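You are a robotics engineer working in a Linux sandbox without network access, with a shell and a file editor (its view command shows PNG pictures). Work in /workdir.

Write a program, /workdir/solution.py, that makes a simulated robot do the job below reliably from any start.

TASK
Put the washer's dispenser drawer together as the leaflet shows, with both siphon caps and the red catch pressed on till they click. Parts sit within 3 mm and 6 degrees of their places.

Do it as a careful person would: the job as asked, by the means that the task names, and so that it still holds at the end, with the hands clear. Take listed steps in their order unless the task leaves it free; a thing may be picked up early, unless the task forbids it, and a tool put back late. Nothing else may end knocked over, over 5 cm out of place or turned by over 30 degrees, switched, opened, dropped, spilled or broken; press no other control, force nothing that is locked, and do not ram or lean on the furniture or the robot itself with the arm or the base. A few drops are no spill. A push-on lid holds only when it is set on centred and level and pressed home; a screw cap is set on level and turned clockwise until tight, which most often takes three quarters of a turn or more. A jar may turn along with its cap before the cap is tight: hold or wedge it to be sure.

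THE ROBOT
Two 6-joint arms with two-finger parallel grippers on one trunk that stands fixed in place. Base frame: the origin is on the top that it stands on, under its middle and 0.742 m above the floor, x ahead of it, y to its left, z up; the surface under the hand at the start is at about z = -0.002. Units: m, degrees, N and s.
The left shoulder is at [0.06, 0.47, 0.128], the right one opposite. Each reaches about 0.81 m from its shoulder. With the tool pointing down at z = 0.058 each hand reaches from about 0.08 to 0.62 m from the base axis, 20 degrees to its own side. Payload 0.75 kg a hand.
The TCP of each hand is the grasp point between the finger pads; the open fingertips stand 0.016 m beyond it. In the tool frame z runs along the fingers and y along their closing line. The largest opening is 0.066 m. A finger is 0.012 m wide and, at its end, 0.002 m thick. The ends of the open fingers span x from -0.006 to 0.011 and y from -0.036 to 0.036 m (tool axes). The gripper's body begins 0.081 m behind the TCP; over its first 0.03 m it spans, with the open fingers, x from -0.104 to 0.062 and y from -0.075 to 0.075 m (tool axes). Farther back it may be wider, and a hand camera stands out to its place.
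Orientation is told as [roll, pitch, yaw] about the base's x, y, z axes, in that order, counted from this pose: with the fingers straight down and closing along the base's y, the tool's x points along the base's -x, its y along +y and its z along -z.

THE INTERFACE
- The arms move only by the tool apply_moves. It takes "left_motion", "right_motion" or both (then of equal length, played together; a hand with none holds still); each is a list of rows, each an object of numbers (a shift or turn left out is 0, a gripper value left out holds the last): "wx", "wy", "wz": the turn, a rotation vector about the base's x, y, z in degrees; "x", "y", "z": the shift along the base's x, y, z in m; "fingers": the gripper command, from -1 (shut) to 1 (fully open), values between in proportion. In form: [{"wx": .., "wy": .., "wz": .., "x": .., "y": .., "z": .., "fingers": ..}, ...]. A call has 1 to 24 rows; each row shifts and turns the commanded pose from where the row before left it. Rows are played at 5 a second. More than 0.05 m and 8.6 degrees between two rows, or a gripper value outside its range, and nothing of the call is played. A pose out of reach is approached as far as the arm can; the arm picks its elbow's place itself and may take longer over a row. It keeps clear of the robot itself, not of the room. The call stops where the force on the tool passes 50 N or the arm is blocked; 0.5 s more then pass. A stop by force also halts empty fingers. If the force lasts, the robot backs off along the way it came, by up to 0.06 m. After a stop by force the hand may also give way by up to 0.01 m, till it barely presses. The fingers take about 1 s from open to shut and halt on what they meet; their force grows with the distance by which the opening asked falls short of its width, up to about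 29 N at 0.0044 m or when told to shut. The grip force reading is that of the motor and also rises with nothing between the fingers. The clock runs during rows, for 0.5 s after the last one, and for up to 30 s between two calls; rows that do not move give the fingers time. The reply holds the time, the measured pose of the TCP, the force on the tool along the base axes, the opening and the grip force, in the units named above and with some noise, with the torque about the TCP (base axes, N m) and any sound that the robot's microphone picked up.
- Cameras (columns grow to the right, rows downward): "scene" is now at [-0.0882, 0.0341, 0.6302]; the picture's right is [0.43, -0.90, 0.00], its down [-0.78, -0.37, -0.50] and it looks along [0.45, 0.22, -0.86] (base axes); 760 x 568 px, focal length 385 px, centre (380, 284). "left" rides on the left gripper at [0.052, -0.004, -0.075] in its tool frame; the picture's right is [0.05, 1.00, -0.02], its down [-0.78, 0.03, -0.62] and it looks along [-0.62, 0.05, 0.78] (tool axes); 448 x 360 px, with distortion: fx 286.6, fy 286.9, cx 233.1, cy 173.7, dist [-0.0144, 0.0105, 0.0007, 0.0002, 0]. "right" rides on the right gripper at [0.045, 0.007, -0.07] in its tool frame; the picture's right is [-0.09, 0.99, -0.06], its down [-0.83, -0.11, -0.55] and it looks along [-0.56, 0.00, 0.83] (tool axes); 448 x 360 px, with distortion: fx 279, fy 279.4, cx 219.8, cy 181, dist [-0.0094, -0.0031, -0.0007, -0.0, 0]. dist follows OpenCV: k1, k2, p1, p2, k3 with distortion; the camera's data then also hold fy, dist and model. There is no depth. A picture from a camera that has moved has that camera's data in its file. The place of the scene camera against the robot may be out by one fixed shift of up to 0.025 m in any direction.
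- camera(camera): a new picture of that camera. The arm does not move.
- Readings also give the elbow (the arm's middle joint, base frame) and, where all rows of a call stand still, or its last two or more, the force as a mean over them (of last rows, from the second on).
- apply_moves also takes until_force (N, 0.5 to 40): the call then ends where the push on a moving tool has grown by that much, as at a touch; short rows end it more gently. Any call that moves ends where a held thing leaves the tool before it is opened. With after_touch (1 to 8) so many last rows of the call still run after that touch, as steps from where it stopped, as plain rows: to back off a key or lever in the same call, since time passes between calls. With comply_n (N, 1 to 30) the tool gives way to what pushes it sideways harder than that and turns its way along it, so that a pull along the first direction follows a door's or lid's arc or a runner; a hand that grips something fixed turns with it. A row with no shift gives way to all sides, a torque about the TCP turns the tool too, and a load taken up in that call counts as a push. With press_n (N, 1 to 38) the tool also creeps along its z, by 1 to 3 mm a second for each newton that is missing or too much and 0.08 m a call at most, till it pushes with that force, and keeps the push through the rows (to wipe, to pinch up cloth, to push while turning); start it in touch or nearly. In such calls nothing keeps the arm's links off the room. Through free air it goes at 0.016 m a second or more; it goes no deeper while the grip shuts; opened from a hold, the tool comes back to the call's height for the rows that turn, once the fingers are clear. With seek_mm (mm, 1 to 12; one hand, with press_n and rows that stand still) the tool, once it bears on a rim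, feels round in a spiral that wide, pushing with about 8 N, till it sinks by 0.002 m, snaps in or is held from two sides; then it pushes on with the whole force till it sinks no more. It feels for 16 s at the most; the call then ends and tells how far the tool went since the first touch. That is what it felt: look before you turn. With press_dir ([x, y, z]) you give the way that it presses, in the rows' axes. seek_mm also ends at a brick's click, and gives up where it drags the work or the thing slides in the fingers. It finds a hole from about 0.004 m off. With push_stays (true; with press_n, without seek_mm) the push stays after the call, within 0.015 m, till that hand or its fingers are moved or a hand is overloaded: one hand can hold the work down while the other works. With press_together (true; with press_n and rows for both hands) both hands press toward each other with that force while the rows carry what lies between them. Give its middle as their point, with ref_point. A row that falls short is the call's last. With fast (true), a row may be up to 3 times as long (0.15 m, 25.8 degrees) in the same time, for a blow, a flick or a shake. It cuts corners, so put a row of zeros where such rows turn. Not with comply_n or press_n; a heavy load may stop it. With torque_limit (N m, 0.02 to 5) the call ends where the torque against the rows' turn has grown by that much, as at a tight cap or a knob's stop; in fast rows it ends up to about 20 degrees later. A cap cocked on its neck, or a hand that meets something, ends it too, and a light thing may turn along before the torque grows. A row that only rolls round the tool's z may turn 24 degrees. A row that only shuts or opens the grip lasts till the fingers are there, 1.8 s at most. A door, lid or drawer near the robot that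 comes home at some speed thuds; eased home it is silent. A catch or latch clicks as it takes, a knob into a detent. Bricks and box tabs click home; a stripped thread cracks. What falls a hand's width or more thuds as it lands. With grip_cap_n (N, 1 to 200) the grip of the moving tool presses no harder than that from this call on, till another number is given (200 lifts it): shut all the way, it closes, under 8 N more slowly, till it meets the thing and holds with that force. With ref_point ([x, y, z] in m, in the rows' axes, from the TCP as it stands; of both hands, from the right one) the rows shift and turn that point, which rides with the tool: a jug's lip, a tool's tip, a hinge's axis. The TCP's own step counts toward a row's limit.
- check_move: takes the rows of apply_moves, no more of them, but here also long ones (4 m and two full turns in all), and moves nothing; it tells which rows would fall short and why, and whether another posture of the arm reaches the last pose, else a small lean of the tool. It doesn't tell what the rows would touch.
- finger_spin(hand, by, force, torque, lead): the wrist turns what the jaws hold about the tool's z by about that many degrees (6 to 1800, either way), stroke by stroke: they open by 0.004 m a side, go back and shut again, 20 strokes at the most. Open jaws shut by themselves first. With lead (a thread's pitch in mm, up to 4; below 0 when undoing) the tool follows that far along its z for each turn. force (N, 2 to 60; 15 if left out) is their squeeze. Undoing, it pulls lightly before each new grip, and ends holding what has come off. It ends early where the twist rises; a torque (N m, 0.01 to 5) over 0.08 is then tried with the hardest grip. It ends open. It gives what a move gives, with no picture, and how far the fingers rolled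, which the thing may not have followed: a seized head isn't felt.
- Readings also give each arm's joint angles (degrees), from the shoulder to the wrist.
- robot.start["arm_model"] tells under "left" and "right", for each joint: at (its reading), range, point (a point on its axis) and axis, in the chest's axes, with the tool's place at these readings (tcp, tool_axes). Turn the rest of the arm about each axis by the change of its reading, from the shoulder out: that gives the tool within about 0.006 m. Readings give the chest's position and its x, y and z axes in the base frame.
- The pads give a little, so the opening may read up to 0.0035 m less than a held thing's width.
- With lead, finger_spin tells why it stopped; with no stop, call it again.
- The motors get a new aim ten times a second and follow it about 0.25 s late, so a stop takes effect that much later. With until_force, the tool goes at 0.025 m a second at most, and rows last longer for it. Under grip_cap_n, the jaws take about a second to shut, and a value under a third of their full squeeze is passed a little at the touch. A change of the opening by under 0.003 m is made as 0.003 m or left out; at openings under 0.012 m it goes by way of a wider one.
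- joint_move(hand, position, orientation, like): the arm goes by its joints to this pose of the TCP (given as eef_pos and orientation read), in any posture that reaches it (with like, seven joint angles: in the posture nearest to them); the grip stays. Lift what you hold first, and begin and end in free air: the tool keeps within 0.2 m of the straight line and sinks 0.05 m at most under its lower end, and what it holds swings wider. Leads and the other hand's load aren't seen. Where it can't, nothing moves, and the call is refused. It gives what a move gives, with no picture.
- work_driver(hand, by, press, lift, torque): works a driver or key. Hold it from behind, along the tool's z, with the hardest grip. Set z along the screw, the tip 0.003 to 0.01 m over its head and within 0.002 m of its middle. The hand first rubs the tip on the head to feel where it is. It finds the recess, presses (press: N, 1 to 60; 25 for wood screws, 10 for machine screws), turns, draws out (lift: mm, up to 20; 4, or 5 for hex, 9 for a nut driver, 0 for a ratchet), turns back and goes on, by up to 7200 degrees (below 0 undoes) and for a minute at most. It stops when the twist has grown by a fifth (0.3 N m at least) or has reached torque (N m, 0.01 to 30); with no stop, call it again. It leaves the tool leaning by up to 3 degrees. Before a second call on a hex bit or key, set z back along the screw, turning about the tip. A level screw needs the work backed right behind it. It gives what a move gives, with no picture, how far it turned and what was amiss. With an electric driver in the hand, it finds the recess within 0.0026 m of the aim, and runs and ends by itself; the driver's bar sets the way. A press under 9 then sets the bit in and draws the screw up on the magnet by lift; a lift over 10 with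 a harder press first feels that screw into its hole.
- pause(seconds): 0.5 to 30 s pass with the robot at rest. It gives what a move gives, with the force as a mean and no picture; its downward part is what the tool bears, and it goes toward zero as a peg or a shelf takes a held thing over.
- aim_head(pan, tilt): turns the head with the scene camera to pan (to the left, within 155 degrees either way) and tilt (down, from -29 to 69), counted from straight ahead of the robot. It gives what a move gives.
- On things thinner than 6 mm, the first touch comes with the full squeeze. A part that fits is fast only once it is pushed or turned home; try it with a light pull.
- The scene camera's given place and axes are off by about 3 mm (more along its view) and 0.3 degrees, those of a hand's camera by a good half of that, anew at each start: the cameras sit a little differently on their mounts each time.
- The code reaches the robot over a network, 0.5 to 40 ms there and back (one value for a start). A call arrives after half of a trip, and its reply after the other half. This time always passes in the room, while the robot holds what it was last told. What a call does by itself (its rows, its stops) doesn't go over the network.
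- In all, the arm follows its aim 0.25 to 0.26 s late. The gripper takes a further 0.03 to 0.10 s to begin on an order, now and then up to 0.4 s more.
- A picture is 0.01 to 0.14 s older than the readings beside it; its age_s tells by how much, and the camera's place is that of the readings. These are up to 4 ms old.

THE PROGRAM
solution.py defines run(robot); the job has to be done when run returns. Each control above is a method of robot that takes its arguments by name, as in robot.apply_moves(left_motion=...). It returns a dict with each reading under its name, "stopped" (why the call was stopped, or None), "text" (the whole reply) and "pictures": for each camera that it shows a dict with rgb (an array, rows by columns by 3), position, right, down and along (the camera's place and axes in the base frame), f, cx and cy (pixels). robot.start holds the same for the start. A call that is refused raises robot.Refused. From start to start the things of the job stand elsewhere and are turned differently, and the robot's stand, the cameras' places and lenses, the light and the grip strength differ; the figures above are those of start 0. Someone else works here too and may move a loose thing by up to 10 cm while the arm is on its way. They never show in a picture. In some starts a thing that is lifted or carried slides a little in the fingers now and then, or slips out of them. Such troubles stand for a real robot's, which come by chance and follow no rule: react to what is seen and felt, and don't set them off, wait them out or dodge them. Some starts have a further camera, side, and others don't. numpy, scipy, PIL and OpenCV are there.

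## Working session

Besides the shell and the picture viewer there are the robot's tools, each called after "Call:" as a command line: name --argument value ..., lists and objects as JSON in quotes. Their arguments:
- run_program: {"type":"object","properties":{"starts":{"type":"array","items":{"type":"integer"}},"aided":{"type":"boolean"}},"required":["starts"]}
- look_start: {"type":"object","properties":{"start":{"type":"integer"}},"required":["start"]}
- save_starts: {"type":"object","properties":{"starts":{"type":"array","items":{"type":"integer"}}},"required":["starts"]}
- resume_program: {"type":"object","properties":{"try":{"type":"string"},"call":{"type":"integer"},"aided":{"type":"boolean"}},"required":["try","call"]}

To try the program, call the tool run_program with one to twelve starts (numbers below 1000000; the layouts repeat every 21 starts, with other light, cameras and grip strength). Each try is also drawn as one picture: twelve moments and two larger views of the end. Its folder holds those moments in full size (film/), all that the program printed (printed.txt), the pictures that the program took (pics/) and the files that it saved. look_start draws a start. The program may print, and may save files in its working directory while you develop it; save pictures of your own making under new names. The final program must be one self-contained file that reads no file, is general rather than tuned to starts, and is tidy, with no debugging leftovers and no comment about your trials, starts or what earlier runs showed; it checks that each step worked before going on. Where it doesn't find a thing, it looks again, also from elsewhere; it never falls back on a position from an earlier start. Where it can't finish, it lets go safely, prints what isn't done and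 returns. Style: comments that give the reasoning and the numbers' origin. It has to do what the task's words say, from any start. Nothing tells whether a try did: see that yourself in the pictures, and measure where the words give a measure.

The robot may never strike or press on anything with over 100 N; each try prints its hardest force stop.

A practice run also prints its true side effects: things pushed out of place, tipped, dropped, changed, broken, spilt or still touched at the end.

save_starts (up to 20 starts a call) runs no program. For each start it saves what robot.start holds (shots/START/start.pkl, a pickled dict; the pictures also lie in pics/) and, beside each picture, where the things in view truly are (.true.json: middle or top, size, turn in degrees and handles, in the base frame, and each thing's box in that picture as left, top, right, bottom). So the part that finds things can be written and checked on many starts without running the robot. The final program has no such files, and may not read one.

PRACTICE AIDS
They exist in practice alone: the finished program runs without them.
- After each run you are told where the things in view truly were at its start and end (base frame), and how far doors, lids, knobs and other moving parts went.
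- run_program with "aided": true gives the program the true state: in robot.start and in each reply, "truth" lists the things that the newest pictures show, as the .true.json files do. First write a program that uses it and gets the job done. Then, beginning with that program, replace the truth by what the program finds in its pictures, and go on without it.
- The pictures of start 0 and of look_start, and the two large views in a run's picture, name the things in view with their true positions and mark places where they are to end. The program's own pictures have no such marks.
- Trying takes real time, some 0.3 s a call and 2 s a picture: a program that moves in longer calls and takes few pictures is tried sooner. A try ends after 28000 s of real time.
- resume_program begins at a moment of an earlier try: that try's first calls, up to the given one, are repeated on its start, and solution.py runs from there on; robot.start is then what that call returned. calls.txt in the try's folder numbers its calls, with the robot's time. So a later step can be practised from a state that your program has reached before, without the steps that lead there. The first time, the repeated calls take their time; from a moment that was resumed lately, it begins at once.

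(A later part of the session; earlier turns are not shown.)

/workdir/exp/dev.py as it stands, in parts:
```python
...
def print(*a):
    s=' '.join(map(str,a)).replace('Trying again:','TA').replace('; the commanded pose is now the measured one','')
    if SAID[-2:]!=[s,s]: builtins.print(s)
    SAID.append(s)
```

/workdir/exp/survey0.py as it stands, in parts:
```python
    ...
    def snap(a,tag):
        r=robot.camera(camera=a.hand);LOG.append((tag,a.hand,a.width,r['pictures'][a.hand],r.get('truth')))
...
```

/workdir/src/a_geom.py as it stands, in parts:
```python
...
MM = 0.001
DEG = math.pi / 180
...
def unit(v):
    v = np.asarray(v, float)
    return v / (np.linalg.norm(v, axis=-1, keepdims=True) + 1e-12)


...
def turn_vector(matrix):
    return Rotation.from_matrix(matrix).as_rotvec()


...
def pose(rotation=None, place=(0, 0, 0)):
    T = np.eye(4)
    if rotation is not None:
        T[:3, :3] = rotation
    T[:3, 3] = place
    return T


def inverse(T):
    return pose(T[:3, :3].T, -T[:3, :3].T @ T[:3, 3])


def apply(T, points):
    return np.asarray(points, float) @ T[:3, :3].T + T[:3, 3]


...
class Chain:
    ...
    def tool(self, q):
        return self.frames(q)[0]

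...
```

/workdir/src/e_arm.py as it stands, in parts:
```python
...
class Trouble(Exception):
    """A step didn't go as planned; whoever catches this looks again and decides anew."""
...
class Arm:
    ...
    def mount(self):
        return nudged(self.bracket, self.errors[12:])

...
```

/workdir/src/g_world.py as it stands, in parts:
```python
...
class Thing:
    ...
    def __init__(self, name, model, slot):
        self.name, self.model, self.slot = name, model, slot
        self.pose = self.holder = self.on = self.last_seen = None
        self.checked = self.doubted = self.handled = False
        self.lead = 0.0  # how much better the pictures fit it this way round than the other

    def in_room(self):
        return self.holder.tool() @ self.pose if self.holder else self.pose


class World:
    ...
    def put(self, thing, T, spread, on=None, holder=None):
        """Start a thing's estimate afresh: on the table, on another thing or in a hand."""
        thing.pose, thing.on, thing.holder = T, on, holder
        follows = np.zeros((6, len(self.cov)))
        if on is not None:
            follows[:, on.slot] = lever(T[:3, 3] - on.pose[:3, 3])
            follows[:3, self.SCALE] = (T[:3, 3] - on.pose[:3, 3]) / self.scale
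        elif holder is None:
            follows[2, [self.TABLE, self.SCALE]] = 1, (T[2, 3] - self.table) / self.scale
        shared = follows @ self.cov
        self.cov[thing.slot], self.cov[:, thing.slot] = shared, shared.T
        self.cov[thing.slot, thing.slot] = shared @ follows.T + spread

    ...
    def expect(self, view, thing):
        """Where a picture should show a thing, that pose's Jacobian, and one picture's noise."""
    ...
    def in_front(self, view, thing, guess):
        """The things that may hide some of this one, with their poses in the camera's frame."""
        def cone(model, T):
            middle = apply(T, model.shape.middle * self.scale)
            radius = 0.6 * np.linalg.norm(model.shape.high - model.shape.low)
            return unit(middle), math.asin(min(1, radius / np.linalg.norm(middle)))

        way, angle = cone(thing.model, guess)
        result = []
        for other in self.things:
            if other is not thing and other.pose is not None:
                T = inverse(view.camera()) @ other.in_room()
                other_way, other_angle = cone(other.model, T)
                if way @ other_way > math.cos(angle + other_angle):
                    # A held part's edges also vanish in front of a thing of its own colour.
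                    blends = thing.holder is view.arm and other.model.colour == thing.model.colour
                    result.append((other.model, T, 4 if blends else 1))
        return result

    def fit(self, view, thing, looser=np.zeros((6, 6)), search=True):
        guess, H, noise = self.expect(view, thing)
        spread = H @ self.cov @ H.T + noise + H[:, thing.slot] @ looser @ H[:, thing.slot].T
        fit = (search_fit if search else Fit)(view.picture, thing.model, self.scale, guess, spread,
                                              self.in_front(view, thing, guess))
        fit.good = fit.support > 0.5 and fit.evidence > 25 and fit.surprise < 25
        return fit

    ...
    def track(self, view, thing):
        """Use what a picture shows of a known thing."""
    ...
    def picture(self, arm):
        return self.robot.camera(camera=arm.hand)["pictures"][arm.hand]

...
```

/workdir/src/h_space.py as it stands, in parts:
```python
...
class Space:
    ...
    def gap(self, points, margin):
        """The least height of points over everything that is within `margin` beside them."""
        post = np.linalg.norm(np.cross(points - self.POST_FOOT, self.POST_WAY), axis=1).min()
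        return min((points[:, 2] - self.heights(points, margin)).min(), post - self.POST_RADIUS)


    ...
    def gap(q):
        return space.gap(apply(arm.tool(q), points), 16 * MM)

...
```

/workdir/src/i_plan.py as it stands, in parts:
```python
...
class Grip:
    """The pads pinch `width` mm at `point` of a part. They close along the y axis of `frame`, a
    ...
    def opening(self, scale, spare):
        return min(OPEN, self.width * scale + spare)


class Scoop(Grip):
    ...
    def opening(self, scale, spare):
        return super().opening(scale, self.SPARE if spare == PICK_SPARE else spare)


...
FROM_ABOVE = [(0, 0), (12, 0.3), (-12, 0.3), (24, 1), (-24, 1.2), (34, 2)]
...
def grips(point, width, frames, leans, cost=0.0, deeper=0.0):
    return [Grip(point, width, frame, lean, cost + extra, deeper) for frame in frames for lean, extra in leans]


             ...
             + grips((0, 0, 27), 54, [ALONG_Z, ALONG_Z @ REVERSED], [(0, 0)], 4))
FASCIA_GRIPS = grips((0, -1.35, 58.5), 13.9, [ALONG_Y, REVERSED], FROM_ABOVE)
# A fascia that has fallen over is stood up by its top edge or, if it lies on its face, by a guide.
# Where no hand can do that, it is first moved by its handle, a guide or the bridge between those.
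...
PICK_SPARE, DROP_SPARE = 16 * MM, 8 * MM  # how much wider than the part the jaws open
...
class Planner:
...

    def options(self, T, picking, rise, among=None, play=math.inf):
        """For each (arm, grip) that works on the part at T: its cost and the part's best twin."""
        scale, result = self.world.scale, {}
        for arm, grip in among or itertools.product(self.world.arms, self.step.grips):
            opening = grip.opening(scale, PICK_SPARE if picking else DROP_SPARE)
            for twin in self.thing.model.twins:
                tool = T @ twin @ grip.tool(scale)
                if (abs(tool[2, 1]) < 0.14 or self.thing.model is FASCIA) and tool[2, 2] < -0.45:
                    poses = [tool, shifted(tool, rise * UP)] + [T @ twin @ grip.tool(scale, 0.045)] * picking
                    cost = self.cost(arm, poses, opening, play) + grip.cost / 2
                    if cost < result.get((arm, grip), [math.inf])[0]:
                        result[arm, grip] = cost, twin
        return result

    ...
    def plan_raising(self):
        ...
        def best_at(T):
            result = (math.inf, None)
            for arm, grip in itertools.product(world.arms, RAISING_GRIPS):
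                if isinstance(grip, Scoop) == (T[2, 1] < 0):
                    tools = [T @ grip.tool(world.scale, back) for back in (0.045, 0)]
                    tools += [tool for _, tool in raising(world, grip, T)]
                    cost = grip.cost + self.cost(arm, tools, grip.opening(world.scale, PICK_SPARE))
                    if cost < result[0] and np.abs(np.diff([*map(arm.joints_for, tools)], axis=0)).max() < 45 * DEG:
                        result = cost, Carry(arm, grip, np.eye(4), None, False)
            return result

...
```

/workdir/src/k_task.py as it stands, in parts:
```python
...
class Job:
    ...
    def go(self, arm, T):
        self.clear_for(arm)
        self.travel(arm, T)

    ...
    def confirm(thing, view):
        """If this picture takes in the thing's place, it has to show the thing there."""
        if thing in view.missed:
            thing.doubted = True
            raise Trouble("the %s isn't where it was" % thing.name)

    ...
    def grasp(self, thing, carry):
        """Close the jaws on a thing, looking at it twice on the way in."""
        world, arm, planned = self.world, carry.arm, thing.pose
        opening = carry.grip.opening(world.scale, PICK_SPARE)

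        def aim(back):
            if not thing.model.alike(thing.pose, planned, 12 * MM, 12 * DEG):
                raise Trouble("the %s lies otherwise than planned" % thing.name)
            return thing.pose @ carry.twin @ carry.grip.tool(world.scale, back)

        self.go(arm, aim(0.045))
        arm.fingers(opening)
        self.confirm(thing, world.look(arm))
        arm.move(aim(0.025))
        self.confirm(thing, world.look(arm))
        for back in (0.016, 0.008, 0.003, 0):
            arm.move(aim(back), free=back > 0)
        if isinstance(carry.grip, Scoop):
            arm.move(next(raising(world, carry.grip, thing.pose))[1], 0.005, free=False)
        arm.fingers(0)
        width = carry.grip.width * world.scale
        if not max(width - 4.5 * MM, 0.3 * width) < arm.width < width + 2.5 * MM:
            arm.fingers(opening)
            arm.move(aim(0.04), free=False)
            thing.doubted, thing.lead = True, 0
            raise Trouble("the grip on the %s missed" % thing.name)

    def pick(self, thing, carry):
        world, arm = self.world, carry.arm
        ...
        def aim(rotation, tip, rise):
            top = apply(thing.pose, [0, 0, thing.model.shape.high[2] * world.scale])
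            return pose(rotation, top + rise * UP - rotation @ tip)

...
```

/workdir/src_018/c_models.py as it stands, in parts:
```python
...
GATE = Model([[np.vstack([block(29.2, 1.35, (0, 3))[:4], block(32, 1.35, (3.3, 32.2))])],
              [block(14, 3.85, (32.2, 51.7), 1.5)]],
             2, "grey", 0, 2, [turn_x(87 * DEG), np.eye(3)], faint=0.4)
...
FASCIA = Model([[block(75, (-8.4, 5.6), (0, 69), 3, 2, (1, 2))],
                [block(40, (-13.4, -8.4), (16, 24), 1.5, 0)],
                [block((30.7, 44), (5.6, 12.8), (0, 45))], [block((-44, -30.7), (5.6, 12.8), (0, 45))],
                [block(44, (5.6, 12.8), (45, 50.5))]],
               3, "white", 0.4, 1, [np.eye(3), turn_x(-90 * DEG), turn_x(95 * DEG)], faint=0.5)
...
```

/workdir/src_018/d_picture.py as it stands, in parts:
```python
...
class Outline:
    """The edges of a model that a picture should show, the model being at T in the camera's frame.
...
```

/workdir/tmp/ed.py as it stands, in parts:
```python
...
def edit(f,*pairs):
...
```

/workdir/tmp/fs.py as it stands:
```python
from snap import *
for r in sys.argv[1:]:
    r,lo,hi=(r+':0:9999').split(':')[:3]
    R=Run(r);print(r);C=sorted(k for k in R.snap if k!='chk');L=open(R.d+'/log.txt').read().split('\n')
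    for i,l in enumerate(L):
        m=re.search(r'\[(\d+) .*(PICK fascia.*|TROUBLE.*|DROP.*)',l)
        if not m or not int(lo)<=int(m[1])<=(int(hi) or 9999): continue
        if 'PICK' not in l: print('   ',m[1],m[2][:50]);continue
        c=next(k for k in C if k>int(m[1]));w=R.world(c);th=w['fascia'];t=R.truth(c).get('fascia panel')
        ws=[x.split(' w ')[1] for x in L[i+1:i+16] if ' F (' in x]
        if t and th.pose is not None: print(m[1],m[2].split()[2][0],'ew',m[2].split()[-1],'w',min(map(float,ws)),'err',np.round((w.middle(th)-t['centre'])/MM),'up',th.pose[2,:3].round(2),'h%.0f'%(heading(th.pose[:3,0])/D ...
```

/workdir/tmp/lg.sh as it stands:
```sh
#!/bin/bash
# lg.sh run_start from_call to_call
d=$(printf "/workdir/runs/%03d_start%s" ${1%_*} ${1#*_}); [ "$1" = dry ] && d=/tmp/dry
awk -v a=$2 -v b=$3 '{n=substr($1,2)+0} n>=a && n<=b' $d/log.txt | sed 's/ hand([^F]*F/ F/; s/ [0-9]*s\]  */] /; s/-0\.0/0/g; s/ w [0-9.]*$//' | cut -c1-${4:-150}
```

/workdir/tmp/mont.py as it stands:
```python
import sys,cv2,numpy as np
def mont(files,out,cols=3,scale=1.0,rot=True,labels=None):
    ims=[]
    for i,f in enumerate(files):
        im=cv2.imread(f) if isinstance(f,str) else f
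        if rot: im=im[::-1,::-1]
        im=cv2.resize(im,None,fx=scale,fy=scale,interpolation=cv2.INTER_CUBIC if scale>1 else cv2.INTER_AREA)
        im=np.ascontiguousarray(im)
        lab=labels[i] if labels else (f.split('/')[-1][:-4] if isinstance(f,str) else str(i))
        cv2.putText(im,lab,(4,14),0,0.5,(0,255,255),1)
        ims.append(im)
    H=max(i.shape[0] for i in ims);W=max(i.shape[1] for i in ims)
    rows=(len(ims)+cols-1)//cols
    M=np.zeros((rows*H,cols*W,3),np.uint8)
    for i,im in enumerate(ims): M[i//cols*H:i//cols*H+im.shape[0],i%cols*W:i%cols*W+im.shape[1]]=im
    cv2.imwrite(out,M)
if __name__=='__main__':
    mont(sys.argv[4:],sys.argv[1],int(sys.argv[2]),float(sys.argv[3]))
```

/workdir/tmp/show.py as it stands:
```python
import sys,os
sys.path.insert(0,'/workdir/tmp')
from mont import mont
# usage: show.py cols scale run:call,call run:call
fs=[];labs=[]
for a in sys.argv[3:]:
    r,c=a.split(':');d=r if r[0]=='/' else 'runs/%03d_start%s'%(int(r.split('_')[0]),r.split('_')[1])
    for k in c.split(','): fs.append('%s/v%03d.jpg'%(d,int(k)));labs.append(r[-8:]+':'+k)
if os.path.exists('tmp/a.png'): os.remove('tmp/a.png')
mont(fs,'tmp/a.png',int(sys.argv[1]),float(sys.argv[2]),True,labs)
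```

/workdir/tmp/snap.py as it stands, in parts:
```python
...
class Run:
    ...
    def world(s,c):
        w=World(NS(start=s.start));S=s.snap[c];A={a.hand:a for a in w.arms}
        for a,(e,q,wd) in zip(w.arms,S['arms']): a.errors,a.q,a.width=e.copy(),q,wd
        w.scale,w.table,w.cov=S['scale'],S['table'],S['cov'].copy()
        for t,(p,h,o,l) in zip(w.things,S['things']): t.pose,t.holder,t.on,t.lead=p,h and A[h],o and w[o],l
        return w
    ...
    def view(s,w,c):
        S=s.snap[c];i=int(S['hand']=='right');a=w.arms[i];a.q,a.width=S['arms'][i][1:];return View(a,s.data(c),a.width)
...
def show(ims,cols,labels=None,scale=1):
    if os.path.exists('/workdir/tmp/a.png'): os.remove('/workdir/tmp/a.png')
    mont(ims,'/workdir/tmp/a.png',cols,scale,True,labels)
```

View /workdir/tmp/a.png

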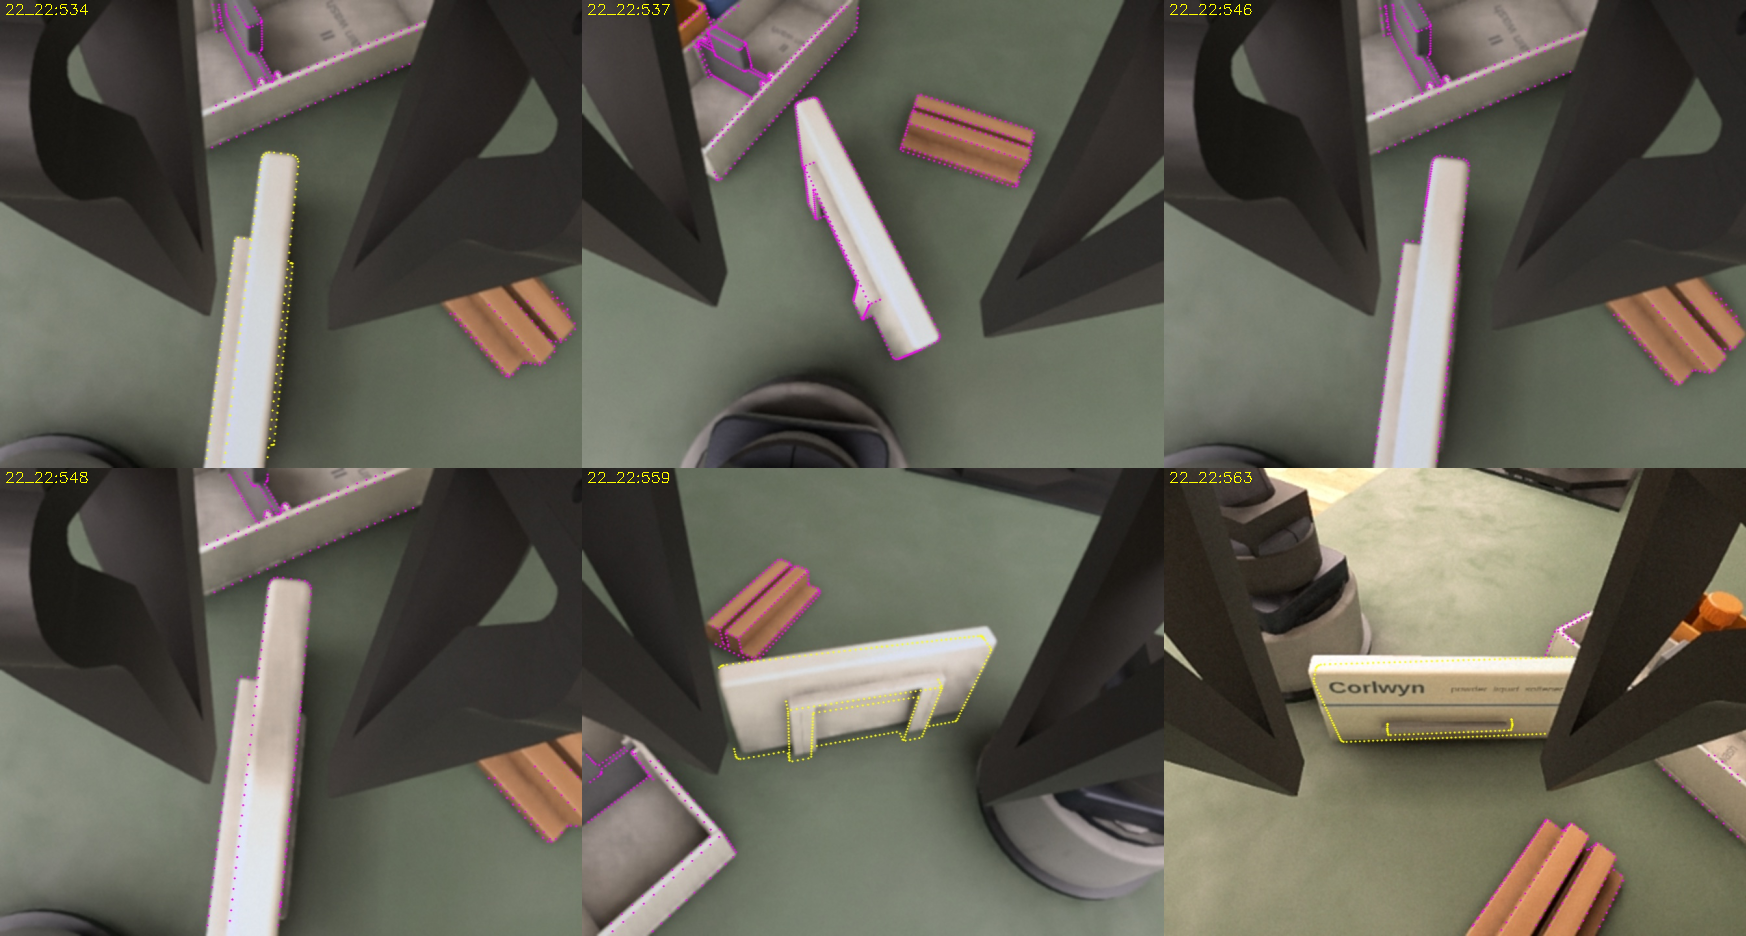

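```bash
cd /workdir/tmp && export OMP_NUM_THREADS=1 OPENBLAS_NUM_THREADS=1; grep -n "^PAD\|^FASCIA" -A6 ../src/c_models.py ../src/e_arm.py | cut -c1-190 | head -40; cat lib.py | head -20; cat > t6.py <<'E'
from snap import *
R=Run('22_22');ims=[]
for c in (534,546,548):
    w=R.world(c);v=R.view(w,c);th=w['fascia'];w.track(v,w['drawer'])
    f=w.fit(v,th);G=w.expect(v,th)[0];D=inverse(G)@f.pose
    print(c,f.support,f.surprise,(D[:3,3]/MM).round(1),(turn_vector(D[:3,:3])/DEG).round(1), np.sqrt(np.diag(w.cov)[th.slot])/np.r_[[MM]*3,[DEG]*3])
    z=5;im=cv2.resize(v.picture.rgb[:,:,::-1],None,fx=z,fy=z,interpolation=cv2.INTER_CUBIC)
    o=Outline(v.picture,th.model,w.scale,G)
    for q in o.uv: cv2.circle(im,tuple((((q+.5)*z-.5)).round().astype(int).tolist()),1,(0,255,255),-1)
    for q,r in zip(f.outline.uv,f.outline.rim): cv2.circle(im,tuple((((q+.5)*z-.5)).round().astype(int).tolist()),2,(255,0,255) if r else (255,0,0),-1)
    a=np.maximum(o.uv.min(0)-15,0)*z;b=(o.uv.max(0)+15)*z;ims.append(im[int(a[1]):int(b[1]),int(a[0]):int(b[0])])
show(ims,3,None,0.8)
E
python t6.py
```

```text
../src/c_models.py:83:FASCIA = Model([[block(75, (-8.4, 5.6), (0, 69), 3, 2, (1, 2))],
../src/c_models.py-84-                [block(40, (-13.4, -8.4), (16, 24), 1.5, 0)],
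../src/c_models.py-85-                [block((30.7, 44), (5.6, 12.8), (0, 45))], [block((-44, -30.7), (5.6, 12.8), (0, 45))],
../src/c_models.py-86-                [block(44, (5.6, 12.8), (45, 50.5))]],
../src/c_models.py-87-               3, "white", 0.4, 1, [np.eye(3), turn_x(-90 * DEG), turn_x(95 * DEG)], faint=0.5)
../src/c_models.py-88-
../src/c_models.py-89-# A finger in the tool's frame with the jaws shut: a wedge that thins towards its tip.
--
../src/c_models.py:97:PAD = np.array([4.5, 0, 12]) * MM  # the middle of what the fingertips pinch
../src/c_models.py-98-
../src/c_models.py-99-
../src/c_models.py-100-def finger_solids(width, parts=(FINGER_END, FINGER_ROOT)):
../src/c_models.py-101-    return [(part + [0, width / 2, 0]) * [1, side, 1] for side in (1, -1) for part in parts]
../src/c_models.py-102-
../src/c_models.py-103-
import glob,pickle,sys,time,os
sys.path.insert(0,'/workdir/tmp')
for _f in sorted(glob.glob('/workdir/src/*.py')): exec(compile(open(_f).read(),_f,'exec'),globals())
from mont import mont
np.set_printoptions(precision=3,suppress=True,linewidth=200)
534 0.7563063594452197 108.28747581595515 [ 2.8  3.  -6. ] [ 2.4 -0.8 -0.1] [1.379 1.339 3.319 0.356 0.521 0.339]
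546 0.8215358465532769 66.39700130419192 [ 1.3  1.5 -3. ] [ 1.5 -0.4 -0.1] [1.324 1.294 3.292 0.172 0.212 0.309]
548 0.7232847672110535 30.72884561364081 [ 1.6  1.  -2.5] [ 1.  -1.4  0.1] [1.429 1.379 3.319 0.327 0.531 0.34 ]
```

View /workdir/tmp/a.png

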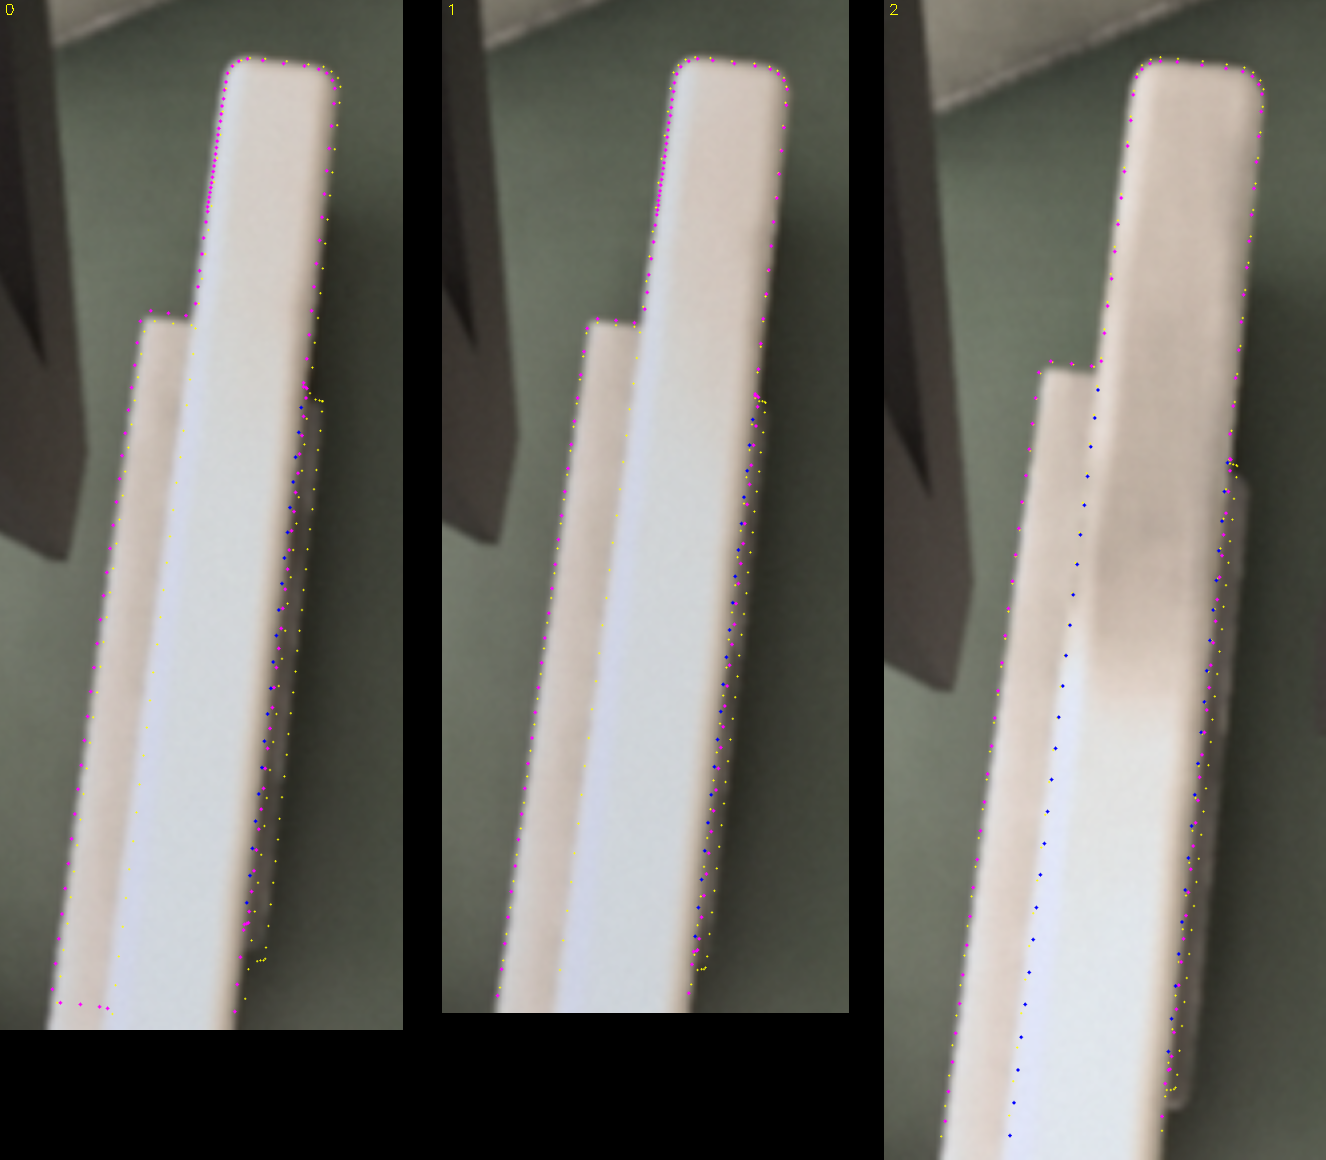

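```bash
cd /workdir/tmp && export OMP_NUM_THREADS=1 OPENBLAS_NUM_THREADS=1; sed -n 1,82p ../src/c_models.py; cat > t7.py <<'E'
from snap import *
L0=FASCIA.shape.length.copy();m=FASCIA.shape.points[:,1]<-13*MM
out={0:[],1:[]}
for d in sorted(glob.glob('/workdir/runs/01[89]_*')+glob.glob('/workdir/runs/02[12]_*')):
    r=d.split('/')[-1].replace('_start','_');R=Run(r)
    for c in sorted(k for k in R.snap if k!='chk'):
        p,h,o,l=R.snap[c]['things'][1]
        if p is None or o: continue
        w=R.world(c);th=w['fascia'];T=th.in_room()
        if T[2,2]<.95 or (h and h!=R.snap[c]['hand']): continue
        a=w.arms[int(R.snap[c]['hand']=='right')];eye=apply(inverse(T),(a.tool()@a.mount())[:3,3])
        if abs(eye[1])>.015 or np.linalg.norm(eye)>.25: continue
        v=R.view(w,c);row=[]
        for k in (1,1e-6):
            FASCIA.shape.length[:]=L0;FASCIA.shape.length[m]*=k
            f=w.fit(v,th);D=inverse(w.expect(v,th)[0])@f.pose;row+=[f.support,f.surprise,D[2,3]/MM,turn_vector(D[:3,:3])[0]/DEG]
        out[int(bool(h))].append(row)
for k,o in out.items():
    o=np.array(o);print(k,len(o));print(np.percentile(o,[2,10,50,90,98],axis=0).round(2))
E
python t7.py
```

```text
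# ----------------------------------------------------------------------------------------
# The parts. Measures are millimetres at nominal size, read off the parts' edges in close
# pictures. Each frame has its origin in the middle of the part's foot and z up when fitted.
# ----------------------------------------------------------------------------------------

# Weights on red, green and blue that make a part of that colour brighter than its ground.
PAINTS = {
    "white": [(0.55, -0.1, 0.55), (0.8, -1.6, 0.8)],
    "orange": [(1.0, -0.45, -0.35), (0.7, 0.0, -0.9)],
    "blue": [(-0.55, -0.25, 1.0), (-0.9, 0.0, 0.6)],
    "wood": [(1.0, -0.45, -0.35)],
    "grey": [(0.8, -1.6, 0.8), (-0.55, -0.4, -0.15), (0.1, 0.35, 0.55), (-0.9, 0.0, 0.9)],
    "black": [(-0.2, -0.7, -0.2)],
}


class Model:
    """`lit` is how much the edges of top faces count against the outline, `faint` how much all
    other edges do; `fold` is the symmetry about z."""

    def __init__(self, solids, spacing, colour, lit, fold=1, rests=(np.eye(3),), two_ended=False, faint=0.15):
        self.shape = Shape(solids, spacing)
        self.colour, self.paints, self.lit, self.faint = colour, np.float32(PAINTS[colour]), lit, faint
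        self.twins = [pose(turn_z(2 * math.pi * k / fold)) for k in range(fold)]
        self.rests, self.two_ended = list(rests), two_ended or fold == 1

    def alike(self, A, B, shift, angle):
        """Whether two poses of the part differ by less than that, symmetry aside."""
        apart = np.linalg.norm(apply(A, self.shape.middle) - apply(B, self.shape.middle))
        turned = A[:3, :3].T @ B[:3, :3]
        if len(self.twins) > 4:
            return apart < shift and turned[2, 2] > math.cos(angle)
        return apart < shift and max(np.trace(turned @ twin[:3, :3]) for twin in self.twins) > 1 + 2 * math.cos(angle)

    def resting(self, rotation, place, floor, scale):
        """The pose with this rotation that has its middle over `place` and touches the floor."""
        low = (self.shape.corners @ rotation[2]).min() * scale
        middle = rotation @ self.shape.middle * scale
        return pose(rotation, [place[0] - middle[0], place[1] - middle[1], floor - low])


def drawer_model():
    bays = [((-61, 4), (-83.5, 90.5)), ((7, 61), (-83.5, 0.5)),
            ((7, 61), (3.5, 57.5)), ((7, 61), (60.5, 90.5))]
    tray = [block(64, (-86.5, 93.5), (0, 36), bevel=(1.3, 0))]
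    tray += [block(x, y, (4, 36)) for x, y in bays]
    front = block(64, (-86.5, -83.5), (36, 56))
    plate = block(37.8, (-93.5, -90.5), (8, 50), 4, 1)
    neck = block(30, (-90.5, -86.5), (8, 46))
    post = block((20.9, 47.1), (67.5, 83.5), (4, 30), 7.8)
    tongue = block((25.3, 42.7), (71.6, 79.4), (30, 41), 3.7, 2, (0, 1))
    ribs = [block(x, y, (4, 36)) for x in ((-61, -57), (0, 4))
            for y in ((17.9, 20.5), (26.5, 29.1))]
    return Model([tray] + [[part] for part in [front, plate, neck, post, tongue] + ribs],
                 5, "white", 0.7)


def insert_model(half_length, colour, fold):
    cup = [block(26.2, half_length, (0, 46), 6, 2, (2.5, 0)), block(23, half_length - 3.2, (3, 46), 3)]
    return Model([cup, [rod(4.9, (3, 36), (0, 1.8))]], 4, colour, 0.6, fold,
                 [np.eye(3), turn_x(90 * DEG), turn_y(90 * DEG), turn_x(180 * DEG)])


def cap_model(colour):
    # Lying, a cap leans by 4 degrees, because its head is thicker than its tube.
    return Model([[rod(9, (0, 42)), rod(6, (0, 30))], [rod(12, (42, 54), (0, 1.5))]],
                 3, colour, 0.15, 24, [turn_y(86 * DEG), np.eye(3), turn_x(180 * DEG)], True)


DRAWER = drawer_model()
SOFTENER_INSERT, BLEACH_INSERT = insert_model(41.2, "blue", 2), insert_model(26.2, "orange", 4)
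SOFTENER_CAP, BLEACH_CAP = cap_model("blue"), cap_model("orange")
CATCH = Model([[block(14, 9, (0, 22), 8.9, 2, (0, 1)), block(9.6, 5, (0, 12), 4.5)]],
              2, "orange", 0.15, 2, [turn_x(90 * DEG), np.eye(3), turn_x(180 * DEG)], True)
GATE = Model([[np.vstack([block(29.2, 1.35, (0, 3))[:4], block(32, 1.35, (3.3, 32.2))])],
              [block(14, 3.85, (32.2, 51.7), 1.5)]],
             2, "grey", 0, 2, [turn_x(87 * DEG), np.eye(3)], faint=0.4)
GATE.shape.length[(GATE.shape.normals[..., 2].min(1) < -0.9) & (GATE.shape.points[:, 2] > 30 * MM)] *= 0.1
BLOCK = Model([[block(45, 25, (0, 5))], [block(45, (2.5, 14), (5, 19.5))],
               [block(45, (-14, -2.5), (5, 19.5))]], 4, "wood", 0.3, 2)Traceback (most recent call last):
  File "/workdir/tmp/t7.py", line 16, in <module>
    f=w.fit(v,th);D=inverse(w.expect(v,th)[0])@f.pose;row+=[f.support,f.surprise,D[2,3]/MM,turn_vector(D[:3,:3])[0]/DEG]
                                                                      ^^^^^^^^^^
AttributeError: 'Fit' object has no attribute 'surprise'
```

```bash
cd /workdir/tmp && export OMP_NUM_THREADS=1 OPENBLAS_NUM_THREADS=1; sed -i 's/f.support,f.surprise,/f.support,getattr(f,"surprise",0),/' t7.py; python t7.py
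```

```text
0 233
[[ 0.    0.   -2.92 -1.15  0.    0.   -1.81 -0.75]
 [ 0.48  0.34 -2.13 -0.55  0.44  0.28 -0.78 -0.59]
 [ 0.86  2.65 -0.1   0.04  0.89  1.51  0.1   0.  ]
 [ 0.94 50.89  0.59  1.39  0.95 24.74  0.87  0.18]
 [ 0.96 66.24  1.26  1.71  0.96 47.79  1.39  0.64]]
1 111
[[ 0.65  0.09 -4.4  -2.74  0.71  0.08 -4.02 -2.63]
 [ 0.77  0.24 -0.87 -0.91  0.77  0.23 -0.8  -1.07]
 [ 0.87  0.95 -0.02  0.01  0.88  0.88  0.01 -0.03]
 [ 0.93  7.08  0.57  0.76  0.93  4.15  0.78  0.55]
 [ 0.97 51.4   1.64  1.74  0.97 38.54  1.78  1.78]]
```

```bash
cd /workdir/tmp && export OMP_NUM_THREADS=1 OPENBLAS_NUM_THREADS=1; cp -r ../src ../src_022; cat > e1.py <<'E'
from ed import edit
edit('c','''GATE.shape.length[(GATE''','''# Two edges lie in shadow right beside a bright one, which they would be mistaken for: the
# underside of the gate's tab and, seen edge-on, the front of the fascia's handle.
GATE.shape.length[(GATE''')
s=open('/workdir/src/c_models.py').read()
a=s.index('# Two edges lie');b=s.index('BLOCK = ');blk=s[a:b];s=s[:a]+s[b:]
s=s.replace('faint=0.5)\n','faint=0.5)\n'+blk+'FASCIA.shape.length[FASCIA.shape.points[:, 1] < -13 * MM] *= 0.01\n')
open('/workdir/src/c_models.py','w').write(s)
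edit('g','''            return unit(middle), math.asin(min(1, radius / np.linalg.norm(middle)))
''','''            sine = radius / np.linalg.norm(middle)
            return unit(middle), math.asin(sine) if sine < 1 else math.pi
''','''if way @ other_way > math.cos(angle + other_angle):''','''if way @ other_way > math.cos(min(angle + other_angle, math.pi)):''',
'''this way round than the other
''','''this way round than the other
        self.alarms = 0  # how often a picture has failed to show it since it was last put somewhere
        self.failures = collections.Counter()  # how often each (arm, grip) has failed on it
''','''        thing.pose, thing.on, thing.holder = T, on, holder
''','''        thing.pose, thing.on, thing.holder, thing.alarms = T, on, holder, 0
''')
edit('i','''FASCIA_GRIPS = grips((0, -1.35, 58.5), 13.9, [ALONG_Y, REVERSED], FROM_ABOVE)
''','''# A leaning fingertip's corner reaches lower, and has to stay above the bridge on the fascia's back.
FASCIA_GRIPS = [Grip((0, -1.35, 58.5 + abs(lean) / 12), 13.9, frame, lean, cost, 0)
                for frame in (ALONG_Y, REVERSED) for lean, cost in FROM_ABOVE]
''','''                    if cost < result.get((arm, grip), [math.inf])[0]:
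''','''                    if picking and cost < math.inf:
                        cost += 1.5 * (self.thing.failures[arm, grip] + self.blind(arm, poses[2], tool[:3, 3]))
                    if cost < result.get((arm, grip), [math.inf])[0]:
''','''    def options(self, T, picking''','''    def blind(self, arm, tool, point):
        """Whether something hides a point from the camera of a hand at that pose."""
        return self.space.gap(np.linspace((tool @ arm.mount())[:3, 3], point, 30), 0) < 0

    def options(self, T, picking''','''                    cost = grip.cost + self.cost(arm, tools, grip.opening(world.scale, PICK_SPARE))
''','''                    cost = grip.cost + self.cost(arm, tools, grip.opening(world.scale, PICK_SPARE))
                    cost += 3 * self.thing.failures[arm, grip] * (T is here)
''')
edit('k','''        """If this picture takes in the thing's place, it has to show the thing there."""
        if thing in view.missed:
            thing.doubted = True
''','''        """If this picture takes in the thing's place, it has to show the thing there. After two
        false alarms, it is enough that it shows no bare table there."""
        if thing in view.missed and (thing.doubted or thing.alarms < 2):
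            thing.doubted, thing.alarms = True, thing.alarms + 1
''','''        self.go(arm, aim(0.045))
''','''        thing.failures[arm, carry.grip] += 1  # until it has worked
        self.go(arm, aim(0.045))
''','''            raise Trouble("the grip on the %s missed" % thing.name)
''','''            raise Trouble("the grip on the %s missed" % thing.name)
        thing.failures[arm, carry.grip] -= 1
''')
E
python e1.py; cat ../src/h_space.py; cat t3.py; python fs.py 22_30 22_14
```

```text
# ----------------------------------------------------------------------------------------
# Free space and routes
# ----------------------------------------------------------------------------------------

def skin(corners, spacing):
    """Points along all the lines between a small solid's corners."""
    points = np.vstack([np.linspace(a, b, int(np.linalg.norm(b - a) / spacing) + 2)
                        for a, b in itertools.combinations(corners, 2)])
    kept = np.unique((points / spacing).round(), axis=0, return_index=True)[1]
    return np.vstack([corners, points[kept]])


FINGER_SKIN = np.vstack([skin(FINGER_END, 6 * MM), skin(FINGER_ROOT[8:], 15 * MM)])
BODY_SKIN = np.vstack([skin(box, 18 * MM) for box in HAND_BODY])


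def hand_points(arm, width):
    camera = block(10, 10, (-17, 3)) * MM + arm.bracket[:3, 3]
    return np.vstack(finger_solids(width, [FINGER_SKIN]) + [BODY_SKIN, camera])


class Space:
    """A height map of the table and what stands on it, but for the things `without`."""

    # The head's post leans back from the base frame's origin.
    POST_FOOT, POST_WAY, POST_RADIUS = np.array([0, 0, 0.12]), unit([-0.3, 0, 1]), 0.028

    def __init__(self, world, without=()):
        self.floor = world.table
        self.top = world.unknown_heights() + np.float32(world.table)
        self.top[MAP_XY[..., 1] < RIGHT_LIMIT] = 1
        stands = [((0, 0), 0.055, 0.075), ((0, 0), 0.037, 0.135)]
        stands += [(arm.chain.shoulder[:2], 0.065, 0.16) for arm in world.arms]
        for place, radius, height in stands:
            self._raise(rod(radius / MM, (0, height / MM)) * MM + np.r_[place, 0], [])
        for arm in world.arms:  # the robot keeps its hands out of this box round an arm's foot
            self._raise(block(104, 104, (0, 85)) * MM + arm.chain.shoulder * [1, 1, 0], [])
        for thing in world.things:
            if thing.pose is not None and thing.holder is None and thing not in without:
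                for solid in thing.model.shape.parts:
                    corners = [apply(thing.pose, part * world.scale) for part in solid]
                    self._raise(corners[0], corners[1:] if thing.pose[2, 2] > 0.99 else [])
        self._grown = {}

    def add_arm(self, arm, load):
        """Count another arm's hand and forearm, and the corners of its load, as obstacles."""
        elbow, wrist = arm.chain.frames(arm.q)[1][2:4]
        forearm = np.vstack([joint + block(30, 30, 30) * MM for joint in (elbow, wrist)])
        for corners in [apply(arm.tool(), box) for box in HAND_BODY] + [forearm] + load:
            self._raise(corners, [])

    def _raise(self, corners, hollows):
        layer = np.full_like(self.top, -1)
        for part, height in [(corners, corners[:, 2].max())] + [(h, h[:, 2].min()) for h in hollows]:
            cv2.fillConvexPoly(layer, cv2.convexHull(cells_of(part)), float(height))
        np.maximum(self.top, layer, self.top)

    def heights(self, points, margin):
        """The highest thing within `margin` of each point, seen from above."""
        if margin not in self._grown:
            disc = cv2.getStructuringElement(cv2.MORPH_ELLIPSE, (2 * round(margin / CELL) + 1,) * 2)
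            self._grown[margin] = cv2.dilate(self.top, disc)
        cells = cells_of(points).clip(0, MAP_SIZE - 1)
        return self._grown[margin][cells[:, 1], cells[:, 0]]

    def gap(self, points, margin):
        """The least height of points over everything that is within `margin` beside them."""
        post = np.linalg.norm(np.cross(points - self.POST_FOOT, self.POST_WAY), axis=1).min()
        return min((points[:, 2] - self.heights(points, margin)).min(), post - self.POST_RADIUS)


def joint_line(arm, a, b, step):
    """Joint readings from a to b, about `step` of the tool's way apart and slower at both ends."""
    poses = [arm.chain.tool(q) for q in np.linspace(a, b, 7)]
    ways = np.array([difference(T, U) for T, U in zip(poses[1:], poses)])
    rows = max(np.linalg.norm(ways[:, :3], axis=1).sum() / step,
               np.linalg.norm(ways[:, 3:], axis=1).sum() / (6 * DEG), np.abs(b - a).max() / (7 * DEG))
    t = np.linspace(0, 1, int(rows) + 3)[1:]
    return list(a + np.outer(t - 0.06 * np.sin(2 * math.pi * t), b - a))


def drawn_in(arm, q, rise, reach):
    """The posture with the wrist higher and at most `reach` from the shoulder."""
    T, points, _ = arm.chain.frames(q)
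    wrist = points[3] + rise * UP - arm.chain.shoulder
    out = np.linalg.norm(wrist[:2])
    wrist[:2] *= min(1, math.sqrt(max(reach ** 2 - wrist[2] ** 2, 0.2 ** 2)) / out)
    result = arm.chain.joints(shifted(T, arm.chain.shoulder + wrist - points[3]), q)
    if result is None:
        return q
    return result if arm.strain(result) < 3 else np.r_[result[:3], q[3:]]


def route(arm, goal, space, points, step):
    """The lowest of a few arched ways to `goal` that keeps these points of the tool clear."""
    def gap(q):
        return space.gap(apply(arm.tool(q), points), 16 * MM)

    wanted = min(22 * MM, gap(arm.q) - 2 * MM, gap(goal) - 2 * MM)
    tight = []
    for rise, reach in [(0, 1), (0.04, 0.59), (0.1, 0.58), (0.1, 0.45), (0.2, 0.5), (0.12, 0.3)]:
        stops = [arm.q, goal]
        if rise:
            stops[1:1] = [drawn_in(arm, q, rise, reach) for q in stops]
        path = [q for a, b in zip(stops, stops[1:]) for q in joint_line(arm, a, b, step)]
        least = min(map(gap, path + list((np.array(path[1:]) + path[:-1]) / 2)))
        if least >= wanted and not any(arm.refusals(path)):
            return path
        if min(wanted, 0) - 0.01 < least < wanted:
            tight.append((least, path))
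    for _, path in sorted(tight, key=lambda option: -option[0]):
        if not any(arm.refusals(path)):
            return path
    arm.barred.append(goal)
    raise Trouble("there is no clear way for the %s arm" % arm.hand)


def viewpoints(arm, space, target, distance, tilts):
    """Clear postures, with their costs, from which the hand's camera looks at a point.

    The camera is aimed some 35 degrees off the fingers, so a tilt of 35 looks straight down.
    """
    mount, points = arm.mount(), hand_points(arm, OPEN)
    for yaw, (rank, tilt) in itertools.product(range(0, 360, 20), enumerate(tilts)):
        rotation = turn_z(yaw * DEG) @ FINGERS_DOWN @ turn_y(tilt * DEG)
        T = pose(rotation, target - rotation @ (mount[:3, 3] + mount[:3, 2] * distance))
        q = arm.joints_for(T)
        if arm.strain(q) < 5 and space.gap(apply(T, points), 16 * MM) > 18 * MM:
            yield arm.strain(q) + 0.6 * rank + 0.3 * np.abs(q - arm.q).max(), q
from snap import *
for a in sys.argv[1:]:
    r,c0,n=a.split(':');R=Run(r);o=[];C=sorted(k for k in R.snap if k!='chk')
    cd=max(int(m) for m in re.findall(r'\[(\d+) \S+ DROP',open(R.d+'/log.txt').read()) if int(m)<int(c0));w=R.world(max(c for c in C if c<cd));h=w['fascia'].holder;h._read(R.rec[cd-1][2]);last=w['fascia'].in_room()
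    for c in [k for k in C if k>=int(c0) and 'fascia panel' in R.truth(k)][:int(n)]:
        w=R.world(c);th=w['fascia'];w.lose(th);th.last_seen=last;v=R.view(w,c);t=R.truth(c)['fascia panel']
        for x in w.placed(): w.track(v,x)
        def d(): return '-' if th.pose is None else '%s tilt %.0f y%.1f h%.0f s%.2f'%(np.round((w.middle(th)-t['centre'])/MM),math.acos(th.pose[2,2])/DEG,th.pose[2,1],heading(th.pose[:3,0])/DEG,w.fit(v,th).support)
        w.find(th,[v]);a=d();t0=time.time();th.pose is None and w.find_fallen(th,v);b=d()
        print(r,c,t['tilt'],t['yaw'],'|',a,'|',b if a!=b else 'same','%.0fs'%(time.time()-t0))
22_30
467 l ew 13.5 w 12.3 err [-2. -0.  0.] up [ 0.   -0.01  1.  ] h124 lead 3.3 true [0.253, -0.058, 0.026] 125.0 0
    480 DROP fascia (247.8 -53.7 100.2)
    482 TROUBLE dropped
487 l ew 12.9 w 12.0 err [-1. -0. -0.] up [-0.   1.  -0.1] h113 lead 3.3 true [0.303, -0.04, 0.004] 113.0 96
518 l ew 13.5 w 12.3 err [-1. -0.  0.] up [-0.   -0.01  1.  ] h112 lead 3.3 true [0.304, -0.042, 0.026] 112.0 0
    533 DROP fascia (302.2 -42.0 69.1)
    535 TROUBLE dropped
    583 TROUBLE the fascia hasn't been found yet
22_14
477 r ew 14.5 w 14.1 err [3. 3. 1.] up [ 0. -0.  1.] h104 lead 3.1 true [0.204, -0.26, 0.029] 104.0 0
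502 l ew 14.5 w 14.1 err [1. 4. 2.] up [ 0. -0.  1.] h30 lead 3.1 true [0.127, -0.013, 0.029] 30.0 0
    516 DROP fascia (358.9 245.9 155.5)
    518 TROUBLE dropped
    563 TROUBLE the fascia hasn't been found yet
```

```bash
cd /workdir && tmp/lg.sh 22_30 533 550 130; tmp/lg.sh 22_14 516 526 130
```

```text
[533] (197.8 -25.6 40.3)(0.7 -0.3 141.5) F (1.1 -1.5 -4.1)
[533] DROP fascia (302.2 -42.0 69.1)
[534] (198.3 -25.3 41.0)(0.6 -0.4 141.6) F (0.5 -0.5 -5.0)
[535] (198.6 -25.2 41.1)(0.5 -0.5 141.5) F (0.5 -1.0 -3.2)
[535] TROUBLE dropped
[535] STEP fascia 
[535] lose fascia
[539] look l drawer 0.60/243/2 sI 0.83/230/3 bI 0.90/66/0 block 0.87/250/1 sC 0.81/73/0 
[539] found fascia None
[544] look r drawer 0.65/90/1 block 0.82/289/3 
[544] found fascia None
[547] look l drawer 0.65/578/2 sI 0.85/261/1 bI 0.83/221/1 gate 0.76/34/0 sC 0.82/73/1 bC 0.88/68/1 catch 0.96/70/1 
[547] found fascia None
[549] look l drawer 0.64/207/0 sI 0.80/69/1 block 0.86/230/1 
[549] found fascia None
[516] (19.8 66.0 122.3)(0.1 0.5 42.1) F (5.7 -5.0 0.0)
[516] DROP fascia (358.9 245.9 155.5)
[517] (19.8 66.0 122.3)(0.1 0.5 42.1) F (1.3 -1.1 0.6)
[518] (19.8 66.0 122.3)(0.1 0.5 42.1) F (0.7 0.0 0.9)
[518] TROUBLE dropped
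[518] STEP fascia 
[518] lose fascia
[521] look l drawer 0.60/644/2 sI 0.86/301/2 bI 0.89/226/3 block 0.64/131/1 gate 0.67/113/1 sC 0.84/87/3 bC 0.77/78/1 catch 0.77/5
[521] found fascia None
[523] look l drawer 0.59/511/1 sI 0.88/265/4 bI 0.87/209/1 block 0.64/58/6 gate 0.78/69/0 sC 0.76/83/2 bC 0.74/71/1 catch 0.81/50/
[523] found fascia None
[525] look l drawer 0.63/671/1 sI 0.94/331/2 bI 0.87/262/2 block 0.73/219/1 gate 0.69/99/0 sC 0.81/100/2 bC 0.88/89/1 catch 0.70/6
[525] found fascia None
```

```bash
cd /workdir && python tmp/show.py 3 0.6 22_30:539,544,549 22_14:521,523,525
```

```text
(no output)
```

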